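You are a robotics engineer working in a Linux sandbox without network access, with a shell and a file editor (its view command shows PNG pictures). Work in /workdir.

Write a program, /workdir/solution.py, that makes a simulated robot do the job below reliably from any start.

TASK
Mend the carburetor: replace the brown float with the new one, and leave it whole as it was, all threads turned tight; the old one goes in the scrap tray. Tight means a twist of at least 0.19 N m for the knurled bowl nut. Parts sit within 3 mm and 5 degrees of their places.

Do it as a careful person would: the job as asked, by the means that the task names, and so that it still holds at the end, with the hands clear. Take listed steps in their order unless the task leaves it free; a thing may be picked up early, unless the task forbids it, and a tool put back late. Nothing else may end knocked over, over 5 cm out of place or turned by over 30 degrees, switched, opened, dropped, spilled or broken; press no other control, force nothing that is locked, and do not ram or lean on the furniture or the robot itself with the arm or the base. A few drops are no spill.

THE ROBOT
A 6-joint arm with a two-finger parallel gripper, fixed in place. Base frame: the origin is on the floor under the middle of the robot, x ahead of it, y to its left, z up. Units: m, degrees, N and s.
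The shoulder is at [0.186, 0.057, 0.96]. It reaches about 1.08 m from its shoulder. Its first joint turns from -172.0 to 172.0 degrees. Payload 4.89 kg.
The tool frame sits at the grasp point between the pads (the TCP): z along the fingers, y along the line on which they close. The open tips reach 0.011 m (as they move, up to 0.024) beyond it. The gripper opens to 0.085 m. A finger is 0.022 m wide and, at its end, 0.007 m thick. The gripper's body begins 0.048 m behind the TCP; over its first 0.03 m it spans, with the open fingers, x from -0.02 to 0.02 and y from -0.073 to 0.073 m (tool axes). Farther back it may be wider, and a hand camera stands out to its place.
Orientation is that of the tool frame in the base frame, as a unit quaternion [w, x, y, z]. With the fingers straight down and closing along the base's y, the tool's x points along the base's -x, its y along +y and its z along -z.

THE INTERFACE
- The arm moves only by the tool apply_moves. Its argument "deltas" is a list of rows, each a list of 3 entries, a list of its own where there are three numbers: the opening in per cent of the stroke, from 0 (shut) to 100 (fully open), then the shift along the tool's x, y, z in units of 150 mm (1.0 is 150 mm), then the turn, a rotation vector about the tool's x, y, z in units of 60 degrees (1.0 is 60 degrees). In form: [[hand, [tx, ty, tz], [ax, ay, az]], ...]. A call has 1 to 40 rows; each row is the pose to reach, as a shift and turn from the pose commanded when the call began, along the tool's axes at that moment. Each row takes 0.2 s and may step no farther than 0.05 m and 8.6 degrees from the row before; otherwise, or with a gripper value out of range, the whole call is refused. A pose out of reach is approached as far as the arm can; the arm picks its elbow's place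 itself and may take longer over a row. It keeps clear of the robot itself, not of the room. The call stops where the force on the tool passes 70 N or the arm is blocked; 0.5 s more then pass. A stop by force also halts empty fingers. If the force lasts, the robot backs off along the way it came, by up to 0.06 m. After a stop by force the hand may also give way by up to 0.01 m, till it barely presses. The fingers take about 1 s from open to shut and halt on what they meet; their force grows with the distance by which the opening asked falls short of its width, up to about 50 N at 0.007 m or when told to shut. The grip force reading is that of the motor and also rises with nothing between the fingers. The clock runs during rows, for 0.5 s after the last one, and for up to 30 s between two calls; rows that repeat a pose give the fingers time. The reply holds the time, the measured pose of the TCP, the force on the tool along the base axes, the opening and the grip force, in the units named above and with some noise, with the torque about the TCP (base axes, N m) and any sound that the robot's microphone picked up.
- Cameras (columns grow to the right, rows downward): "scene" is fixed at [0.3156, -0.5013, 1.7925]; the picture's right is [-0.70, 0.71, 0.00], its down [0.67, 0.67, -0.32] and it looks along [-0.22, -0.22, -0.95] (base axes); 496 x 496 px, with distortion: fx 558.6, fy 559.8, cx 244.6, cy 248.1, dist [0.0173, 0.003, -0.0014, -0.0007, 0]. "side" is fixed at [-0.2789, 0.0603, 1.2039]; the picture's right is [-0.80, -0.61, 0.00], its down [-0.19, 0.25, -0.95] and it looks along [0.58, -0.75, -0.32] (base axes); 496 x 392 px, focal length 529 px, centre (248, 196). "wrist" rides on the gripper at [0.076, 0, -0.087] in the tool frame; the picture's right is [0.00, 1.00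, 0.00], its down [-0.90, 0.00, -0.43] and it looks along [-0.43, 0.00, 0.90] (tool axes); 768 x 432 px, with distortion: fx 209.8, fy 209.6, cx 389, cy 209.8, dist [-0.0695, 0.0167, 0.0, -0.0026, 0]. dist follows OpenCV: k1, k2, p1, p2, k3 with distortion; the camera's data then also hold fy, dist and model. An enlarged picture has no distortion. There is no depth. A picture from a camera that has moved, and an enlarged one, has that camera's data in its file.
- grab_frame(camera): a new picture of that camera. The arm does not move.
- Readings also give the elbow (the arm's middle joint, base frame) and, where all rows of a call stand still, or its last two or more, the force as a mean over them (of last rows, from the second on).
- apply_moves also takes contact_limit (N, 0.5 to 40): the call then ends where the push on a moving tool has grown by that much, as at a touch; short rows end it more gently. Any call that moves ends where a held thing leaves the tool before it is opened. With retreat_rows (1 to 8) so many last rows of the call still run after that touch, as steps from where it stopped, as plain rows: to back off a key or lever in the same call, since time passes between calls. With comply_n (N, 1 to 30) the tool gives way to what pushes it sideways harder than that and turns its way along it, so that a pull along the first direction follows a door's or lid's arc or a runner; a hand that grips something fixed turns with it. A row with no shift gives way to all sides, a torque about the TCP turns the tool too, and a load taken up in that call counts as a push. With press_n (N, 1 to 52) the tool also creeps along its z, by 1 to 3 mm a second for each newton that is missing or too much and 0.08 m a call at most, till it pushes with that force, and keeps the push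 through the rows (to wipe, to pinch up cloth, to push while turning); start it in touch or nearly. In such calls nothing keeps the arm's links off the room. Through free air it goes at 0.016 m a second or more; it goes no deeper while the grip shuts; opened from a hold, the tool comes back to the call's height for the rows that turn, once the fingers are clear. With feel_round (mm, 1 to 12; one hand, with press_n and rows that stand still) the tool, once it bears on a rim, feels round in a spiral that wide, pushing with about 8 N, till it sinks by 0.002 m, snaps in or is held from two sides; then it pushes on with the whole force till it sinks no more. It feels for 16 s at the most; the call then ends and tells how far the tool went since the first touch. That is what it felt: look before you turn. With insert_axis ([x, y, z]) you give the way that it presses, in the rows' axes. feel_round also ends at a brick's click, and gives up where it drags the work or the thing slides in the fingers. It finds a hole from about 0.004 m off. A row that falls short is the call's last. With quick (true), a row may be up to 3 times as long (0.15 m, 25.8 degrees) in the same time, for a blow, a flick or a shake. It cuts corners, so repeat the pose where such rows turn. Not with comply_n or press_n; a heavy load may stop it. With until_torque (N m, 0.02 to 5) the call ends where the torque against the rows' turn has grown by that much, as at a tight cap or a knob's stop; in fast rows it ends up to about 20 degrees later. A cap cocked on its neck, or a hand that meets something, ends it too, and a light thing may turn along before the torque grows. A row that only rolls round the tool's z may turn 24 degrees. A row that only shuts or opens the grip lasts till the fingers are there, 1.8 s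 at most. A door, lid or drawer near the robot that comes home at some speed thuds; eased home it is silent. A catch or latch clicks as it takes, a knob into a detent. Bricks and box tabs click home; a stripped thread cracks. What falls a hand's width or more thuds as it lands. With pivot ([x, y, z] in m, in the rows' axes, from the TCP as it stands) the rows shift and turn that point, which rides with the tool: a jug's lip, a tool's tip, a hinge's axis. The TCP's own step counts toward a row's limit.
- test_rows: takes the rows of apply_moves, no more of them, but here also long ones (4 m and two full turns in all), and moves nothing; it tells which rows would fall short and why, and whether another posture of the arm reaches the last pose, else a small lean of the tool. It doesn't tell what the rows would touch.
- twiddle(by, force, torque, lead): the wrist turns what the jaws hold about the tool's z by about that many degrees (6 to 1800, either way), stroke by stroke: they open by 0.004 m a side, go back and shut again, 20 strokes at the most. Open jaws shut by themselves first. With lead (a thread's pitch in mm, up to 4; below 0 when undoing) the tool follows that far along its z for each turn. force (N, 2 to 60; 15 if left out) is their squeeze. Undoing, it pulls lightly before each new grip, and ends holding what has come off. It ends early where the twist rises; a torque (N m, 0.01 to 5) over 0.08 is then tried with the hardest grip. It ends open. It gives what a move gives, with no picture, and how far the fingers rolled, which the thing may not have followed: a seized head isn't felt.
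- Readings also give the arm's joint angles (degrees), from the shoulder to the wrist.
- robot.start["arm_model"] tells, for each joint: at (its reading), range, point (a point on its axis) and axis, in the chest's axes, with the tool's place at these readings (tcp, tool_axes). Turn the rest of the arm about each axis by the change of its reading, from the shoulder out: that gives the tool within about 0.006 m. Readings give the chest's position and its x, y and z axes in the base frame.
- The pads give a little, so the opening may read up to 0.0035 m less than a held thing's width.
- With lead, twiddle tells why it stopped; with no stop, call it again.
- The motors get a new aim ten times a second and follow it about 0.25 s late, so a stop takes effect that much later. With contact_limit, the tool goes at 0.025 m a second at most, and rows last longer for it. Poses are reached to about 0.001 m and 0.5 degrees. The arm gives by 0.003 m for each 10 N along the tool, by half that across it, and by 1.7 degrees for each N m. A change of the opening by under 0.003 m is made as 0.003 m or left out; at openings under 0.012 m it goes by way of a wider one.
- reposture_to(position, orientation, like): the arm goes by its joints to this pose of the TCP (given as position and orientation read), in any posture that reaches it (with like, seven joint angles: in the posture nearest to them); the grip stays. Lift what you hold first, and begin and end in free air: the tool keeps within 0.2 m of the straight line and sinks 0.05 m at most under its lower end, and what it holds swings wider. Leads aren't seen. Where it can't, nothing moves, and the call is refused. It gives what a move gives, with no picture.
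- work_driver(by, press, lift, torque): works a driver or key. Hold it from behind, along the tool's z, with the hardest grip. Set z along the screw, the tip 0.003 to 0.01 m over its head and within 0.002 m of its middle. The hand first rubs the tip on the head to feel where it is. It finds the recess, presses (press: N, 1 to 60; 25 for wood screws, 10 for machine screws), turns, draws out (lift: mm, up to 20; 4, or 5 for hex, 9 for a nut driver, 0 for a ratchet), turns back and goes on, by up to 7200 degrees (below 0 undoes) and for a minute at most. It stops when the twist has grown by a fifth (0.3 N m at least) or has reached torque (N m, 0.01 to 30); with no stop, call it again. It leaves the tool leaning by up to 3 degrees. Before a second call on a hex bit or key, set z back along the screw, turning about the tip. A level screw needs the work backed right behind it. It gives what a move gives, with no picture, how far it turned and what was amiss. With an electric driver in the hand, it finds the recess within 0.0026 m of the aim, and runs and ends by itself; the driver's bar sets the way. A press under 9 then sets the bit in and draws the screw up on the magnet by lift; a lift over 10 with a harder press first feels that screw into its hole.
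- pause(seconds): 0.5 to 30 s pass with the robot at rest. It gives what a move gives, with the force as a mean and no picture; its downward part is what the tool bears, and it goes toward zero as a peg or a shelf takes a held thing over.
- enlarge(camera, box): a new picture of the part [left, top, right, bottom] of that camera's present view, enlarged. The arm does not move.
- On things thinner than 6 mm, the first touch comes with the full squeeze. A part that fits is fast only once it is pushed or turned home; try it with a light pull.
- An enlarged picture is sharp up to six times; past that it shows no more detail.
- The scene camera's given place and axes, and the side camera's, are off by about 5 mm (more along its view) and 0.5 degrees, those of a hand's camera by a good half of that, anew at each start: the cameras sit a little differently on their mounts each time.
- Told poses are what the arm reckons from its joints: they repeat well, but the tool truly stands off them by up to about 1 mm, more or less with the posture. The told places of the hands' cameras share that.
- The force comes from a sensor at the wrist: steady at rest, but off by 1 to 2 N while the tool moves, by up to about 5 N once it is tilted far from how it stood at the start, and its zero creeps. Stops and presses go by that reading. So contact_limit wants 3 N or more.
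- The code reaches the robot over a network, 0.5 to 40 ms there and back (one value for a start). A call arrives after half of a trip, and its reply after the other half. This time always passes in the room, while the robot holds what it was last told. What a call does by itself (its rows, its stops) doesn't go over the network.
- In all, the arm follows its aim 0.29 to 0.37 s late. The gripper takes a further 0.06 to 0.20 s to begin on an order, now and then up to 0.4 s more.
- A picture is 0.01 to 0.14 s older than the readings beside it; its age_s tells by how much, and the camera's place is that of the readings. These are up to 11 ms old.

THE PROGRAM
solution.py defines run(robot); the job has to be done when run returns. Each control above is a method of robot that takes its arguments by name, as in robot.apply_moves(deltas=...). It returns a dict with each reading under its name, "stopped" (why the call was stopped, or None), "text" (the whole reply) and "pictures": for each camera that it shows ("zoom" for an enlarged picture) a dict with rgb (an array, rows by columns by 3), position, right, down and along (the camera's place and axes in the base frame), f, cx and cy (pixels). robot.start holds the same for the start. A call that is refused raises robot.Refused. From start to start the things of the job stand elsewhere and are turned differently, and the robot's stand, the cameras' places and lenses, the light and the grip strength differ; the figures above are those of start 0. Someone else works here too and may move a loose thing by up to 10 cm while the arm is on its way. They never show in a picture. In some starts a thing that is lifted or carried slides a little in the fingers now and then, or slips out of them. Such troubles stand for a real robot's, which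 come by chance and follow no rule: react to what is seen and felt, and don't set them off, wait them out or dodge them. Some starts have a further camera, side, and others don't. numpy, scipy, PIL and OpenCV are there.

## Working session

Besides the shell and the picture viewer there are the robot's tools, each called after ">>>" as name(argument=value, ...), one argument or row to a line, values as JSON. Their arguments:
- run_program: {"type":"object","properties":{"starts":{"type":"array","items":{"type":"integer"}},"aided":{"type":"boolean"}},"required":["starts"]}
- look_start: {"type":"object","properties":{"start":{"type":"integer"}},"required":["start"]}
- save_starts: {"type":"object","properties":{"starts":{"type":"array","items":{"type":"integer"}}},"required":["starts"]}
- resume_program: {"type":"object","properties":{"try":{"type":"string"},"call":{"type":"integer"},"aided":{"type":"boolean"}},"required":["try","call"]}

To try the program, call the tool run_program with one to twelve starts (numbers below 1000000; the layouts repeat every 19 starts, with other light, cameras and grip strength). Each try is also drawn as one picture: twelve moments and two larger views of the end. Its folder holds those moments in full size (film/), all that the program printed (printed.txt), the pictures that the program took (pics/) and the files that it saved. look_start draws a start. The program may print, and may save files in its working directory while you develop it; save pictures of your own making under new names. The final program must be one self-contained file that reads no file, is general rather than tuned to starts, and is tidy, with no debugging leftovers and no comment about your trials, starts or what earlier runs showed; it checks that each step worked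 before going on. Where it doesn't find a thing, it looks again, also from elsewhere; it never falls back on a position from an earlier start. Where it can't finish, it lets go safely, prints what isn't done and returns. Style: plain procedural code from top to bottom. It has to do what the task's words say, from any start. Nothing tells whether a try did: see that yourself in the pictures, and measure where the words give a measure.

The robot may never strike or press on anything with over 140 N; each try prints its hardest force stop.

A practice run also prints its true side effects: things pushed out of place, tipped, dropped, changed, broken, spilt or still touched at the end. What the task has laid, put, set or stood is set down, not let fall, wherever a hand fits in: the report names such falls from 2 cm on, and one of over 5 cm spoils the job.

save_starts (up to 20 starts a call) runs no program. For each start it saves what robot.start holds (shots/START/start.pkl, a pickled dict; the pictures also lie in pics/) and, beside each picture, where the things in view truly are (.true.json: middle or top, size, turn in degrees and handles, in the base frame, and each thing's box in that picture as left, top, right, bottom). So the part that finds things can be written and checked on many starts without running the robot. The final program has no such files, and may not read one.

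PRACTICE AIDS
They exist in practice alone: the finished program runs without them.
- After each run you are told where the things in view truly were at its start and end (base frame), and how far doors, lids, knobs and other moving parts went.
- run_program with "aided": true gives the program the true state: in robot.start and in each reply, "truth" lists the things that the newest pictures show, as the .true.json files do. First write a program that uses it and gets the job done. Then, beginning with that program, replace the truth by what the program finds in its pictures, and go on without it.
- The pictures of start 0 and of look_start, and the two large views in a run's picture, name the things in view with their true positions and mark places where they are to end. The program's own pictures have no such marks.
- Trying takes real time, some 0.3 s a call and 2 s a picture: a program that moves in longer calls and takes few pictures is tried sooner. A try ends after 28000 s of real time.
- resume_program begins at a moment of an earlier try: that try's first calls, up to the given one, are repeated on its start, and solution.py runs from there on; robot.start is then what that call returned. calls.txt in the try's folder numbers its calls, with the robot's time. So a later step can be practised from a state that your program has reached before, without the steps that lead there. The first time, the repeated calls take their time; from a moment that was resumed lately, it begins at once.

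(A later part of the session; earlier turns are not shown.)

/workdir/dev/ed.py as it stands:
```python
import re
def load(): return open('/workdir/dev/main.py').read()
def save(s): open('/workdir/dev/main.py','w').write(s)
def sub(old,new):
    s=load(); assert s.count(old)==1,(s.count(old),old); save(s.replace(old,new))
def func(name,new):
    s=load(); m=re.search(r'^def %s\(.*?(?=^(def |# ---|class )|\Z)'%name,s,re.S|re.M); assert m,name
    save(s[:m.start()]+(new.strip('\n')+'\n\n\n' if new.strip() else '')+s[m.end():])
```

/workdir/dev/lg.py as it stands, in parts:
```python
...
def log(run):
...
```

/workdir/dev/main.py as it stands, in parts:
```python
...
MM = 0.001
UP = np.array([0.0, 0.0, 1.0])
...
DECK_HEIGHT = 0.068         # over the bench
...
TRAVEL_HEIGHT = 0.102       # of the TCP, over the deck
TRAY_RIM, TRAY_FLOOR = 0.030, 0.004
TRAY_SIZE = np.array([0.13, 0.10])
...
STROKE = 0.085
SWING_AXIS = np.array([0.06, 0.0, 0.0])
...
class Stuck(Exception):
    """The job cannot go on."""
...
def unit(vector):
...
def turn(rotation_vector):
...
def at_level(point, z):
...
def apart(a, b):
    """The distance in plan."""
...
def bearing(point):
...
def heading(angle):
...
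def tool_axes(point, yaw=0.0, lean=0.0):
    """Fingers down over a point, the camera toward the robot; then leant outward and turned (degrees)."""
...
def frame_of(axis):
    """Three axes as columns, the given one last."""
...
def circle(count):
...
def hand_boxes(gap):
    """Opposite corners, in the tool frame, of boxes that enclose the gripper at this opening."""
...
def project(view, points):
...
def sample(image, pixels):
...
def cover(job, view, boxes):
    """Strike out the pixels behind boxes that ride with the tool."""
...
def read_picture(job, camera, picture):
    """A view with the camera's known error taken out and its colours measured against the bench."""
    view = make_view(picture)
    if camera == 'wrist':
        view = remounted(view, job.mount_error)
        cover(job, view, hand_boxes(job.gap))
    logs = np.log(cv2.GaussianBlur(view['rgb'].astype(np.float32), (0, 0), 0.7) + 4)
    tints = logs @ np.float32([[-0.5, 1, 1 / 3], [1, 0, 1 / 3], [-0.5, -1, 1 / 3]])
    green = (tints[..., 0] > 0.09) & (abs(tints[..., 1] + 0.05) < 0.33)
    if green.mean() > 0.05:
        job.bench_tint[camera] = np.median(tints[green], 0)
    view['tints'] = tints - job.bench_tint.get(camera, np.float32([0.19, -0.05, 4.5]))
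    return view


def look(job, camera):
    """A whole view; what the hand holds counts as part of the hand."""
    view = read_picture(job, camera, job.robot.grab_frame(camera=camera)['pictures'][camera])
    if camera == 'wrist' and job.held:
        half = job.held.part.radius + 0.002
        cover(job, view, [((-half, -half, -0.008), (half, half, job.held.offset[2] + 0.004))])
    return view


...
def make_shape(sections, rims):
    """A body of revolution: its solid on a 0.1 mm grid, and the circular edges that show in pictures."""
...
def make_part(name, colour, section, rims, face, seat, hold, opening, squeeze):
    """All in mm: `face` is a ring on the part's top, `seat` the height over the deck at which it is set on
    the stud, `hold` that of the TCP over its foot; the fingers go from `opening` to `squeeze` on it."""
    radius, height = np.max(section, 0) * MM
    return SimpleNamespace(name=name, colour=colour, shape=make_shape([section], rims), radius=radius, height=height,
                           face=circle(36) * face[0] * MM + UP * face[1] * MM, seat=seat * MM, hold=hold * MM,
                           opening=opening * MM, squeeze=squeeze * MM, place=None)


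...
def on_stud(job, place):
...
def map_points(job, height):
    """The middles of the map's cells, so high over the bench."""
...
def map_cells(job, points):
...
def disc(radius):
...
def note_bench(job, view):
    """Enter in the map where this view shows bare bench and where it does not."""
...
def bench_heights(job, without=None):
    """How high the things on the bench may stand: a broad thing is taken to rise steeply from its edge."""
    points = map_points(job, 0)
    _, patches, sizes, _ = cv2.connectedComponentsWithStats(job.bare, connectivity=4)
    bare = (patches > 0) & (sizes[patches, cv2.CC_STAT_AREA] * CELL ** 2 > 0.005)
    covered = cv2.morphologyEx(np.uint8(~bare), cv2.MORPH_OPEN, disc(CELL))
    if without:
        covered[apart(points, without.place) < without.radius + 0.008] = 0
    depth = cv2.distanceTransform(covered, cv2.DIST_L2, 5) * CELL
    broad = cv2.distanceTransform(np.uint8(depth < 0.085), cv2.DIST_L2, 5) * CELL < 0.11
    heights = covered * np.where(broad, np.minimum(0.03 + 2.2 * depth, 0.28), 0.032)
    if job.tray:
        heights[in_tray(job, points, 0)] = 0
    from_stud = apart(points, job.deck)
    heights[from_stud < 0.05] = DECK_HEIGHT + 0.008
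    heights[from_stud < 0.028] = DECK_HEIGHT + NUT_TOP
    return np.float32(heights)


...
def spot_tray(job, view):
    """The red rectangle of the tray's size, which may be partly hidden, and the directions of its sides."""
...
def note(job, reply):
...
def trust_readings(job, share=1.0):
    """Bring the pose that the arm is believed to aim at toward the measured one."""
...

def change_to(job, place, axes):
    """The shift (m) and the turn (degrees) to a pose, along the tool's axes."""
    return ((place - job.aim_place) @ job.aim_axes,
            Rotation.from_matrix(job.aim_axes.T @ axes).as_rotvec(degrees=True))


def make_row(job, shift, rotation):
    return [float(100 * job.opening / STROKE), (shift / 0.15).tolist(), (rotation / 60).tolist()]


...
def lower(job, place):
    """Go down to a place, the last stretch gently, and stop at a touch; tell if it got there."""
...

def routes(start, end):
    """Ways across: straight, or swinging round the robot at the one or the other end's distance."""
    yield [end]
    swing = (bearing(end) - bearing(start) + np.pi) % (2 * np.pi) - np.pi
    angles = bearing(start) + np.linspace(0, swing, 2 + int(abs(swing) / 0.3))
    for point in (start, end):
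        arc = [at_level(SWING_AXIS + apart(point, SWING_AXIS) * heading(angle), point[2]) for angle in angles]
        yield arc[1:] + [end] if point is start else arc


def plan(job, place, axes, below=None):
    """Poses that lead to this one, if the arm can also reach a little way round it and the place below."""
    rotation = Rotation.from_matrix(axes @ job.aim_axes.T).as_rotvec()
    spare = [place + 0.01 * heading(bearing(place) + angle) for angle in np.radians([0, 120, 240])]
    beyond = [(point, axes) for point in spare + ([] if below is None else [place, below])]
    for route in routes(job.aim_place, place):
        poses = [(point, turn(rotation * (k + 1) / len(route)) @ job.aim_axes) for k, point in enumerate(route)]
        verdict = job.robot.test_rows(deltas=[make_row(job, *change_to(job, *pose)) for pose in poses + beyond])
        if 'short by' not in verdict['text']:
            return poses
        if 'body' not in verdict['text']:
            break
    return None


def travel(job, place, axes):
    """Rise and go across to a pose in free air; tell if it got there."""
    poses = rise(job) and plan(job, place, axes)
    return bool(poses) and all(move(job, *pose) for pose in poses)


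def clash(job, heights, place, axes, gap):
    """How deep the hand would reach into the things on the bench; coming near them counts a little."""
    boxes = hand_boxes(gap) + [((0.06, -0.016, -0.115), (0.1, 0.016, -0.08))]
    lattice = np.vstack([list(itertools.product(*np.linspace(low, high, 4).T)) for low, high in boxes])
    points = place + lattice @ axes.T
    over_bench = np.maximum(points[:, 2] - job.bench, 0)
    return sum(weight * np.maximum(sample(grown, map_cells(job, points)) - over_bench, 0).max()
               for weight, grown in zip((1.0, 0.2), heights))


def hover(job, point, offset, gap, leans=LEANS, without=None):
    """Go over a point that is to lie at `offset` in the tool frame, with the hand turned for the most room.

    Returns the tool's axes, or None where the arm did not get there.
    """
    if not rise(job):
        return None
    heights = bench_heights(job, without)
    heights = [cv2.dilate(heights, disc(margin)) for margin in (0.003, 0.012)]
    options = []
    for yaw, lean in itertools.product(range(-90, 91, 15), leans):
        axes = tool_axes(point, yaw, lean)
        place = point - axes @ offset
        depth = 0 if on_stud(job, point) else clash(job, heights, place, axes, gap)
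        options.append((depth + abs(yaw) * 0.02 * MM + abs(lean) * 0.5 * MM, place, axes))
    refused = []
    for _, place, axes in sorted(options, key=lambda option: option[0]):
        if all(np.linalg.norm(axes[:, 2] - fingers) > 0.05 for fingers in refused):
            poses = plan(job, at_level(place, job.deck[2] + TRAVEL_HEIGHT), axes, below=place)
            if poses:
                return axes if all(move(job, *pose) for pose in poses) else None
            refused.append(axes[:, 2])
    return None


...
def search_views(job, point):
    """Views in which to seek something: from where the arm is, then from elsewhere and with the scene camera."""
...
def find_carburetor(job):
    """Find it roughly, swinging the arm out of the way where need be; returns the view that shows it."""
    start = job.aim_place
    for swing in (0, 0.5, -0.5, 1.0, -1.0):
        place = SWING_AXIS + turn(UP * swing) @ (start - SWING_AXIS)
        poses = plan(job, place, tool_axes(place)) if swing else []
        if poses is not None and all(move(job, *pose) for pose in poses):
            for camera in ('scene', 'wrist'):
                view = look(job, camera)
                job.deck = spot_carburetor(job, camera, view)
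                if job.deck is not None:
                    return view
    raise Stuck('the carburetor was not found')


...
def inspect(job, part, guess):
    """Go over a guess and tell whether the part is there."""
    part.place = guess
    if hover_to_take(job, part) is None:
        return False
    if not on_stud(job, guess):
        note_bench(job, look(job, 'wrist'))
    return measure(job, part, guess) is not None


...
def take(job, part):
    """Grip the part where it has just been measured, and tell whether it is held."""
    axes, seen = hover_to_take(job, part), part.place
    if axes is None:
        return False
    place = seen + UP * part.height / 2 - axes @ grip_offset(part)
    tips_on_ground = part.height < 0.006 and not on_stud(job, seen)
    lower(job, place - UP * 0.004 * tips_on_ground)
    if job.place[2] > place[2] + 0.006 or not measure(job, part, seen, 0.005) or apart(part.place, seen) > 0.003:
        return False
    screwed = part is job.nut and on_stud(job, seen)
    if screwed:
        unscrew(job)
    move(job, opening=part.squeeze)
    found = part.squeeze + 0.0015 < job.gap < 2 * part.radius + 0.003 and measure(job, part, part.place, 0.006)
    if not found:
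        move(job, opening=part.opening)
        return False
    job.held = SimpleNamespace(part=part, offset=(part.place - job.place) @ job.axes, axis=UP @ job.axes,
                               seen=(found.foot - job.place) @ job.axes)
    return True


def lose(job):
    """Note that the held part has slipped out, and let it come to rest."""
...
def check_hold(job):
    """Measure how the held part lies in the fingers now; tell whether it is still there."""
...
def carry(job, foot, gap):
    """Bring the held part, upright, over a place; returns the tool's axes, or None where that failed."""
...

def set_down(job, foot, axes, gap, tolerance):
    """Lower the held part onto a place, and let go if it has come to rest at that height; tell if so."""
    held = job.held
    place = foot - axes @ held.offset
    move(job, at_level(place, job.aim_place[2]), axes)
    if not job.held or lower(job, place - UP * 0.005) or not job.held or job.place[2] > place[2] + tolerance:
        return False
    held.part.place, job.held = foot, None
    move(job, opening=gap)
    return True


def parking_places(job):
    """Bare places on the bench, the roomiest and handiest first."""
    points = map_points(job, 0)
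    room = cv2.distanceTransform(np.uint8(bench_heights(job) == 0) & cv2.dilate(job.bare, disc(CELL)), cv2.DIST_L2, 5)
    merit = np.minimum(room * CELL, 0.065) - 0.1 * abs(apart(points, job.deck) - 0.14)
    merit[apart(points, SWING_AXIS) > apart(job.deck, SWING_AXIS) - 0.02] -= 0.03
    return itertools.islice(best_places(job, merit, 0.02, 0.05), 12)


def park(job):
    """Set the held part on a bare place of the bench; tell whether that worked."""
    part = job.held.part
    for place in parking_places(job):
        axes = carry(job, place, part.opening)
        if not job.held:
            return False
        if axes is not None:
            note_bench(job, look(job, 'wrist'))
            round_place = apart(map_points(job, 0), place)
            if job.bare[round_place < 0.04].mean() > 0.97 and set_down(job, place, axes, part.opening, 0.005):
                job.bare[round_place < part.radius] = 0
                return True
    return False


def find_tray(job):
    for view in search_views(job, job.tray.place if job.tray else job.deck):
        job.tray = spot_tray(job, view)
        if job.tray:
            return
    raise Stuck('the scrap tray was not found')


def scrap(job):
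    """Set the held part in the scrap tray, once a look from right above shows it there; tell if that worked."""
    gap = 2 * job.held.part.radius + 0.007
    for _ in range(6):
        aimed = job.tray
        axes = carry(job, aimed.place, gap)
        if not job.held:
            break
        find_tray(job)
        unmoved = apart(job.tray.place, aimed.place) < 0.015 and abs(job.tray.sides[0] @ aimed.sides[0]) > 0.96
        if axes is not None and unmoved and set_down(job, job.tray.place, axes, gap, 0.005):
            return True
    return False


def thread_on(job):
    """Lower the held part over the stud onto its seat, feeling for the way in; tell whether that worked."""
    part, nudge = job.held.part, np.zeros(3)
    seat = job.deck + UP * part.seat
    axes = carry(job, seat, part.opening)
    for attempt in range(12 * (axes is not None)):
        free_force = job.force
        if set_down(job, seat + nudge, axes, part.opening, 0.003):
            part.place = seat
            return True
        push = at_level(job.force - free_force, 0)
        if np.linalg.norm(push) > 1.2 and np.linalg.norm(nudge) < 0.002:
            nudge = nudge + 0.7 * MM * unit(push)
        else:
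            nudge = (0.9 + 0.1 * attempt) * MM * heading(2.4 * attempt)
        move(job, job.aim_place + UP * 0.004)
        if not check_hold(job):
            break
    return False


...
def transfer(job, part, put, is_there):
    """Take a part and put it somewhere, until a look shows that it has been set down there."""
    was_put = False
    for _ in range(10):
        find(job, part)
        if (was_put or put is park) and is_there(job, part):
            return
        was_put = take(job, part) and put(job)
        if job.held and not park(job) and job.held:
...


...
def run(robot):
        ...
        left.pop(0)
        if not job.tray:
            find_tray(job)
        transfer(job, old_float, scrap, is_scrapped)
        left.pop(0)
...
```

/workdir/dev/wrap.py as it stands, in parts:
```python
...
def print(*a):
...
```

```bash
cd /workdir && python - <<'E'
import sys; sys.path.insert(0,'dev')
from off1 import *
import glob, json
items=[]
for f in sorted(glob.glob('runs/*/pics/*zoom.json')):
    j=json.load(open(f))
    if j['position'][2]<1.4 and abs(j['along'][2])<0.6: items.append(f)
print(len(items), items[:60:6])
E
python dev/lg.py 3 620 'measure (new|brown) float' 016_start1
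```

```text
42 ['runs/002_start0/pics/002_zoom.json', 'runs/003_start3/pics/018_zoom.json', 'runs/004_start3/pics/048_zoom.json', 'runs/006_start3/pics/111_zoom.json', 'runs/006_start3/pics/138_zoom.json', 'runs/008_start3/pics/241_zoom.json', 'runs/012_start3/pics/073_zoom.json']
8
```

View /tmp/m1.png

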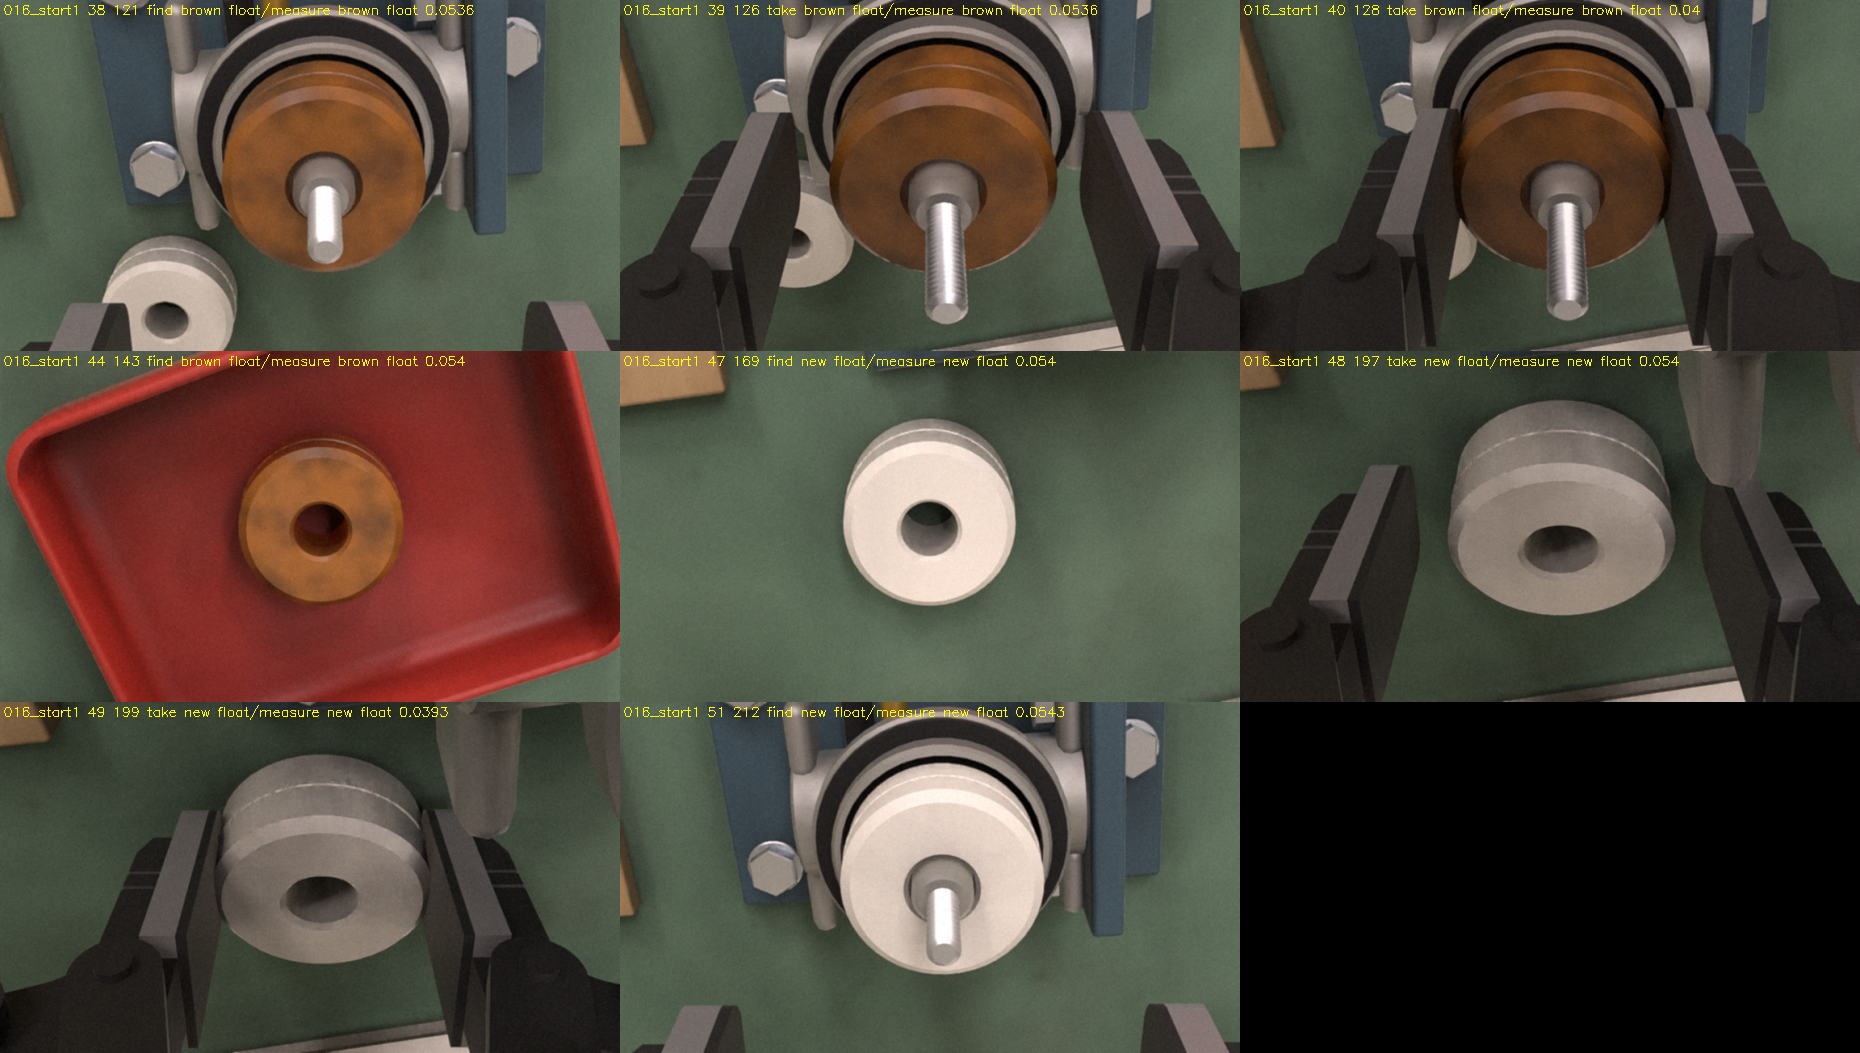

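```bash
cd /workdir && python dev/mont.py /tmp/m1.png 3 500 runs/002_start0/pics/002_zoom.png runs/003_start3/pics/018_zoom.png runs/006_start3/pics/111_zoom.png; grep -n "test_rows\|measure new" runs/016_start1/out.txt | sed -n '22,80p' | cut -c1-170 | uniq -f3 | head -40; python - <<'E'
import sys; sys.path.insert(0,'dev')
from lg import *
L=log('016_start1'); R=L[48]['R']; print(L[48]['p'], R, np.degrees(np.arccos(-R[2,2])))
E
```

```text
287:[148 382.3]     test_rows would fall short: row 1, 2, 3, 4, 5, 6 (row 1: joint 3 at its end (1 is at the shoulder); short by 0.097 m and 24.0 degrees; no clear postur
288:[149 382.3]     test_rows would fall short: row 1, 2, 3, 4, 5, 6 (row 1: joint 3 at its end (1 is at the shoulder); short by 0.044 m and 10.0 degrees; no clear postur
289:[150 382.3]     test_rows would fall short: row 1, 2, 3, 4, 5, 6 (row 1: joint 3 at its end (1 is at the shoulder); short by 0.11 m and 28.0 degrees; no clear posture
290:[151 382.3]     test_rows would fall short: row 1, 2, 3, 4, 5, 6 (row 1: joint 3 at its end (1 is at the shoulder); short by 0.019 m and 4.0 degrees; another posture 
291:[152 382.3]     test_rows would fall short: row 1, 2, 3, 4, 5, 6 (row 1: joint 3 at its end (1 is at the shoulder); short by 0.06 m and 22.0 degrees; no clear posture
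292:[153 382.3]     test_rows would fall short: row 1, 2, 3, 4, 5, 6 (row 1: joint 3 at its end (1 is at the shoulder); short by 0.066 m and 6.0 degrees; no clear posture
293:[154 382.3]     test_rows would fall short: row 1, 2, 3, 4, 5, 6 (row 1: joint 3 at its end (1 is at the shoulder); short by 0.016 m and 1.0 degrees; another posture 
294:[155 382.3]     test_rows would fall short: row 1, 2, 3, 4, 5, 6 (row 1: joint 3 at its end (1 is at the shoulder); short by 0.08 m and 24.0 degrees; no clear posture
295:[156 382.3]     test_rows would fall short: row 1, 2, 3, 4, 5, 6 (row 1: joint 3 at its end (1 is at the shoulder); short by 0.074 m and 27.0 degrees; no clear postur
296:[157 382.3]     test_rows would fall short: row 1, 2, 3, 4, 5, 6 (row 1: joint 3 at its end (1 is at the shoulder); short by 0.093 m and 28.0 degrees; no clear postur
297:[158 382.3]     test_rows would fall short: row 1, 2, 3, 4, 5, 6 (row 1: joint 3 at its end (1 is at the shoulder); short by 0.029 m and 11.0 degrees; no clear postur
298:[159 382.3]     test_rows would fall short: row 1, 2, 3, 4, 5, 6 (row 1: joint 3 at its end (1 is at the shoulder); short by 0.085 m and 9.0 degrees; no clear posture
299:[160 382.3]     test_rows would fall short: row 1, 2, 3, 4, 5, 6 (row 1: joint 3 at its end (1 is at the shoulder); short by 0.106 m and 33.0 degrees; no clear postur
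300:[161 382.3]     test_rows would fall short: row 1, 2, 3, 4, 5, 6 (row 1: joint 3 at its end (1 is at the shoulder); short by 0.084 m and 14.0 degrees; no clear postur
301:[162 382.3]     test_rows would fall short: row 1, 2, 3, 4, 5, 6 (row 1: joint 3 at its end (1 is at the shoulder); short by 0.088 m and 32.0 degrees; no clear postur
302:[163 382.3]     test_rows would fall short: row 1, 2, 3, 4, 5, 6 (row 1: joint 3 at its end (1 is at the shoulder); short by 0.1 m and 37.0 degrees; no clear posture 
303:[164 382.3]     test_rows would fall short: row 1, 2, 3, 4, 5, 6 (row 1: joint 3 at its end (1 is at the shoulder); short by 0.099 m and 12.0 degrees; no clear postur
304:[165 382.3]     test_rows would fall short: row 1, 2, 3, 4, 5, 6 (row 1: joint 3 at its end (1 is at the shoulder); short by 0.099 m and 18.0 degrees; no clear postur
305:[166 382.3]     test_rows every row is in reach
308:[168 384.8]     > measure new float
311:[169 384.8]     < measure new float  guess [999.4, -121.0, 739.3] true ([998.0, -123.0, 739.9], 0, True) q 0.72 place [997.3, -123.1, 739.3] free-place [0.1, -0.0, -0
314:[170 384.8]     test_rows would fall short: row 1, 2, 3, 4, 5, 6 (row 1: joint 3 at its end (1 is at the shoulder); short by 0.007 m and 20.0 degrees; no clear postur
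315:[171 384.8]     test_rows would fall short: row 1, 2, 3, 4, 5, 6 (row 1: joint 3 at its end (1 is at the shoulder); short by 0.009 m and 26.0 degrees; no clear postur
316:[172 384.8]     test_rows would fall short: row 1, 2, 3, 4, 5, 6 (row 1: joint 3 at its end (1 is at the shoulder); short by 0.005 m and 14.0 degrees; no clear postur
317:[173 384.8]     test_rows would fall short: row 1, 2, 3, 4, 5, 6 (row 1: joint 3 at its end (1 is at the shoulder); short by 0.006 m and 24.0 degrees; no clear postur
318:[174 384.8]     test_rows would fall short: row 1, 2, 3, 4, 5, 6 (row 1: joint 3 at its end (1 is at the shoulder); short by 0.01 m and 33.0 degrees; no clear posture
319:[175 384.8]     test_rows would fall short: row 1, 2, 3, 4, 5, 6 (row 1: joint 3 at its end (1 is at the shoulder); short by 0.008 m and 30.0 degrees; no clear postur
320:[176 384.8]     test_rows would fall short: row 1, 2, 3, 4, 5, 6 (row 1: joint 3 at its end (1 is at the shoulder); short by 0.01 m and 35.0 degrees; no clear posture
321:[177 384.8]     test_rows would fall short: row 1, 2, 3, 4, 5, 6 (row 1: joint 3 at its end (1 is at the shoulder); short by 0.003 m and 8.0 degrees; no clear posture
322:[178 384.8]     test_rows would fall short: row 1, 2, 3, 4, 5, 6 (row 1: joint 3 at its end (1 is at the shoulder); short by 0.006 m and 24.0 degrees; no clear postur
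323:[179 384.8]     test_rows would fall short: row 1, 2, 3, 4, 5, 6 (row 1: joint 3 at its end (1 is at the shoulder); short by 0.005 m and 28.0 degrees; no clear postur
324:[180 384.8]     test_rows would fall short: row 1, 2, 3, 4, 5, 6 (row 1: joint 3 at its end (1 is at the shoulder); short by 0.007 m and 30.0 degrees; no clear postur
325:[181 384.8]     test_rows would fall short: row 1, 2, 3, 4, 5, 6 (row 1: joint 3 at its end (1 is at the shoulder); short by 0.008 m and 32.0 degrees; no clear postur
326:[182 384.8]     test_rows would fall short: row 1, 2, 3, 4, 5, 6 (row 1: joint 3 at its end (1 is at the shoulder); short by 0.009 m and 35.0 degrees; no clear postur
327:[183 384.8]     test_rows would fall short: row 1, 2, 3, 4, 5, 6 (row 1: joint 3 at its end (1 is at the shoulder); short by 0.009 m and 37.0 degrees; no clear postur
328:[184 384.8]     test_rows would fall short: row 1, 2, 3, 4, 5, 6 (row 1: joint 3 at its end (1 is at the shoulder); short by 0.01 m and 42.0 degrees; no clear posture
329:[185 384.8]     test_rows would fall short: row 2, 3, 4, 5 (row 2: joint 3 at its end (1 is at the shoulder); short by 0.011 m and 2.0 degrees; another posture of the
330:[186 384.8]     test_rows would fall short: row 1, 2, 3, 4, 5, 6 (row 1: joint 3 at its end (1 is at the shoulder); short by 0.002 m and 12.0 degrees; another posture
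331:[187 384.8]     test_rows would fall short: row 1, 2, 3, 4, 5, 6 (row 1: joint 3 at its end (1 is at the shoulder); short by 0.006 m and 47.0 degrees; no clear postur
332:[188 384.8]     test_rows would fall short: row 1, 2, 3, 4, 5, 6 (row 1: joint 3 at its end (1 is at the shoulder); short by 0.002 m and 31.0 degrees; no clear postur
[ 0.9933 -0.1226  0.7671] [[-0.9684  0.1331  0.211 ]
 [ 0.1288  0.9911 -0.034 ]
 [-0.2136 -0.0057 -0.9769]] 12.338747691791516
```

View /tmp/m1.png

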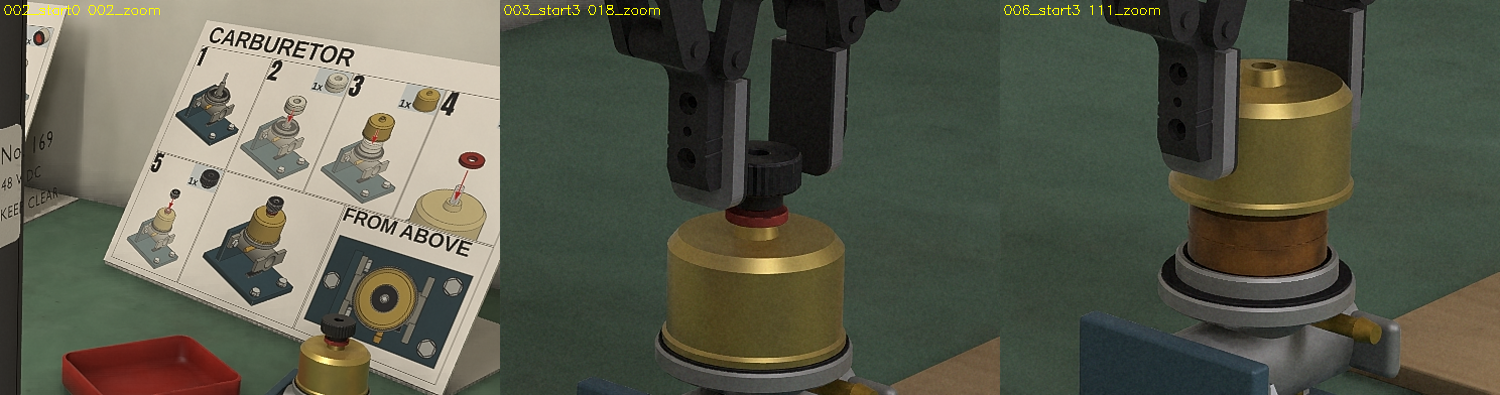

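```bash
cd /workdir && python - <<'E'
import sys; sys.path.insert(0,'dev')
from ed import *
func('look','''
def look(job, camera):
    return read_picture(job, camera, job.robot.grab_frame(camera=camera)['pictures'][camera])
''')
func('cover','')
sub("        cover(job, view, hand_boxes(job.gap))\n","""        for low, high in hand_boxes(job.gap):
            corners = job.place + np.array(list(itertools.product(*zip(low, high)))) @ job.axes.T
            cv2.fillConvexPoly(view['free'], cv2.convexHull(project(view, corners).astype(np.int32)), 0)
""")
sub("TRAY_RIM, TRAY_FLOOR","LOOSE_HEIGHT = 0.034        # what the loose things on the bench stand at the most\nTRAY_RIM, TRAY_FLOOR")
sub("0.28), 0.032)","0.28), LOOSE_HEIGHT)")
sub("heights[from_stud < 0.05] = DECK_HEIGHT + 0.008","heights[from_stud < 0.05] = DECK_HEIGHT")
sub("""    return SimpleNamespace(name=name, colour=colour, shape=make_shape([section], rims), radius=radius, height=height,
""","""    return SimpleNamespace(name=name, colour=colour, shape=make_shape([section], rims), radius=radius, height=height,
                           hull=np.vstack([(circle(12) * r + UP * z) * MM for r, z in section]),
""")
func('move','''
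def follow(job, poses, touch=None):
    """Move through poses, with `touch` only until the push has grown by so many N; tell if it got to the last."""
    step = touch * 0.7 * MM if touch else 0.035 if job.held else 0.045
    changes, rows = [np.zeros(6)] + [change_to(job, *pose) for pose in poses], []
    for start, end in zip(changes, changes[1:]):
        count = max(np.linalg.norm((end - start)[:3]) / step, np.linalg.norm((end - start)[3:]) / 8)
        rows += [make_row(job, change) for change in np.linspace(start, end, int(min(count, 38)) + 2)[1:]]
    if len(rows) > 39:
        return follow(job, poses[:len(poses) // 2], touch) and follow(job, poses[len(poses) // 2:], touch)
    reply = job.robot.apply_moves(deltas=rows + rows[-1:], **({'contact_limit': touch} if touch else {}))
    note(job, reply)
    way = poses[-1][0] - job.aim_place
    if not reply['stopped'] and 'out of reach' not in reply['text']:
        job.aim_place, job.aim_axes = poses[-1]
        trust_readings(job, 0 if touch or not way.any() else 0.3)
        return True
    if "on the row's line" in reply['text'] and way.any():
        job.aim_place = job.aim_place + unit(way) * ((job.place - job.aim_place) @ unit(way))
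    else:
        trust_readings(job)
    if 'left the tool' in reply['text']:
        lose(job)
    return False


def move(job, place=None, axes=None, opening=None, touch=None):
    """Move in a straight line; what is not given stays as it is."""
    job.opening = job.opening if opening is None else opening
    return follow(job, [(job.aim_place if place is None else place, job.aim_axes if axes is None else axes)], touch)
''')
func('change_to','''
def change_to(job, place, axes):
    """The shift (m) and the turn (degrees) to a pose, along the tool's axes."""
    return np.concatenate([(place - job.aim_place) @ job.aim_axes,
                           Rotation.from_matrix(job.aim_axes.T @ axes).as_rotvec(degrees=True)])
''')
func('make_row','''
def make_row(job, change):
    return [float(100 * job.opening / STROKE), (change[:3] / 0.15).tolist(), (change[3:] / 60).tolist()]
''')
func('rise','''
def hand_points(gap):
    """Points all over the gripper and its camera, in the tool frame."""
    boxes = hand_boxes(gap) + [((0.06, -0.016, -0.115), (0.1, 0.016, -0.08))]
    return np.vstack([list(itertools.product(*np.linspace(low, high, 4).T)) for low, high in boxes])


def safe_levels(job, poses):
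    """How high the TCP goes across at these poses: over everything, or with a part no higher than it has to."""
    top = job.deck[2] + TRAVEL_HEIGHT
    if not job.held:
        return np.full(len(poses), top)
    heights = np.maximum(cv2.dilate(bench_heights(job), disc(0.009)), LOOSE_HEIGHT)
    load = np.vstack([hand_points(job.gap), job.held.offset + job.held.part.hull @ frame_of(job.held.axis).T])
    needed = [(sample(heights, map_cells(job, place + load @ axes.T)) - load @ axes[2]).max() for place, axes in poses]
    return np.minimum(job.bench + np.array(needed) + 0.009, top)


def rise(job):
    """Go straight up to a safe level."""
    level = safe_levels(job, [(job.aim_place, job.aim_axes)])[0]
    return job.aim_place[2] > level - 0.003 or move(job, at_level(job.aim_place, level))
''')
func('routes','''
def routes(start, end):
    """Ways across, as closely spaced points: straight, or swinging round the robot before or after reaching out."""
    swing = (bearing(end) - bearing(start) + np.pi) % (2 * np.pi) - np.pi
    angles = bearing(start) + np.linspace(0, swing, 2 + int(abs(swing) / 0.2))
    arcs = [[at_level(SWING_AXIS + apart(point, SWING_AXIS) * heading(angle), point[2]) for angle in angles]
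            for point in (start, end)]
    for corners in ([start, end], arcs[0] + [end], [start] + arcs[1]):
        lengths = np.cumsum([0, *np.linalg.norm(np.diff(corners, axis=0), axis=1)])
        stops = np.linspace(0, lengths[-1], int(min(lengths[-1] / 0.02, 24)) + 2)[1:]
        yield np.transpose([np.interp(stops, lengths, values) for values in np.transpose(corners)])
''')
func('plan','''
def plan(job, place, axes, below=None):
    """Poses that lead to this one, if the arm can also reach a little way round it and the place below.

    With a part in the hand they keep to the safe levels instead of the given height.
    """
    rotation = Rotation.from_matrix(axes @ job.aim_axes.T).as_rotvec()
    for route in routes(job.aim_place, at_level(place, job.aim_place[2]) if job.held else place):
        turns = [turn(rotation * (k + 1) / len(route)) @ job.aim_axes for k in range(len(route))]
        if job.held:
            levels = safe_levels(job, list(zip(route, turns)))
            route[:, 2] = [(levels - 1.4 * apart(route, point)).max() for point in route]
        spare = [route[-1] + 0.01 * heading(bearing(place) + angle) for angle in np.radians([0, 120, 240])]
        poses, beyond = list(zip(route, turns)), spare + ([] if below is None else [route[-1], below])
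        rows = [make_row(job, change_to(job, *pose)) for pose in poses + [(point, axes) for point in beyond]]
        verdict = job.robot.test_rows(deltas=rows)['text']
        if 'short by' not in verdict:
            return poses if job.held else poses[::-2][::-1]
        if 'body' not in verdict:
            break
    return None
''')
sub("return bool(poses) and all(move(job, *pose) for pose in poses)","return bool(poses) and follow(job, poses)")
sub("return axes if all(move(job, *pose) for pose in poses) else None","return axes if follow(job, poses) else None")
sub("""        poses = plan(job, place, tool_axes(place)) if swing else []
        if poses is not None and all(move(job, *pose) for pose in poses):""","""        poses = swing and plan(job, place, tool_axes(place))
        if not swing or poses and follow(job, poses):""")
sub("""    boxes = hand_boxes(gap) + [((0.06, -0.016, -0.115), (0.1, 0.016, -0.08))]
    lattice = np.vstack([list(itertools.product(*np.linspace(low, high, 4).T)) for low, high in boxes])
    points = place + lattice @ axes.T
""","    points = place + hand_points(gap) @ axes.T\n")
sub("""    if not on_stud(job, guess):
        note_bench(job, look(job, 'wrist'))
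""","    note_bench(job, look(job, 'wrist'))\n")
func('set_down','''
def set_down(job, foot, axes, gap, tolerance):
    """Lower the held part onto a place, and let go if it has come to rest at that height; tell if so."""
    held = job.held
    place = foot - axes @ held.offset
    if apart(place, job.aim_place) > 0.4 * MM:
        move(job, at_level(place, job.aim_place[2]))
    if not job.held or lower(job, place - UP * 0.008) or not job.held:
        return False
    if job.place[2] > place[2] + tolerance and not check_hold(job):
        return False
    if job.place[2] + axes[2] @ held.offset > foot[2] + tolerance:
        return False
    held.part.place, job.held = foot, None
    move(job, opening=gap)
    return True
''')
sub("abs(apart(points, job.deck) - 0.14)","abs(apart(points, job.deck) - 0.12)")
func('park','''
def park(job):
    """Set the held part on a bare place of the bench; tell whether that worked."""
    part = job.held.part
    for place in parking_places(job):
        axes = carry(job, place, part.opening)
        if axes is not None and set_down(job, place, axes, part.opening, 0.005):
            job.bare[apart(map_points(job, 0), place) < part.radius] = 0
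            return True
        if not job.held:
            break
    return False
''')
func('find_tray','''
def find_tray(job):
    """Find the tray, and measure it from right above."""
    for view in search_views(job, job.tray.place if job.tray else job.deck):
        job.tray = spot_tray(job, view)
        if job.tray and apart(job.tray.place, job.place) > 0.03:
            hover(job, job.tray.place, np.zeros(3), job.gap)
            view = look(job, 'wrist')
            note_bench(job, view)
            job.tray = spot_tray(job, view)
        if job.tray:
            return
    raise Stuck('the scrap tray was not found')
''')
func('scrap','''
def scrap(job):
    """Set the held part in the scrap tray; tell whether that worked."""
    gap = 2 * job.held.part.radius + 0.007
    axes = carry(job, job.tray.place, gap)
    return axes is not None and set_down(job, job.tray.place, axes, gap, 0.005)
''')
func('thread_on','''
def thread_on(job):
    """Lower the held part over the stud onto its seat, trying round about where it catches; tell if that worked."""
    part = job.held.part
    seat = job.deck + UP * part.seat
    axes = carry(job, seat, part.opening)
    if axes is None:
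        return False
    for attempt, nudge in enumerate([0, 0, 0.8, 0.8, 0.8, 1.3, 1.3, 1.3, 1.3, 1.8, 1.8, 1.8, 1.8, 1.8]):
        if set_down(job, seat + nudge * MM * heading(2.4 * attempt), axes, part.opening, 0.003):
            return True
        trust_readings(job, 1.0 if attempt == 0 else 0.0)
        if not job.held or not move(job, job.aim_place + UP * 0.004, axes):
            break
    return False
''')
sub("if (was_put or put is park) and is_there(job, part):","if is_there(job, part) and (was_put or put is park):")
sub("""        if not job.tray:
            find_tray(job)
""","")
sub("""                               seen=(found.foot - job.place) @ job.axes)
    return True""","""                               seen=(found.foot - job.place) @ job.axes)
    return not screwed or rise(job) and move(job, axes=tool_axes(job.deck))""")
E
python -c "import ast;ast.parse(open('dev/main.py').read())"; cat dev/main.py dev/wrap.py > solution.py
```

```text
(no output)
```

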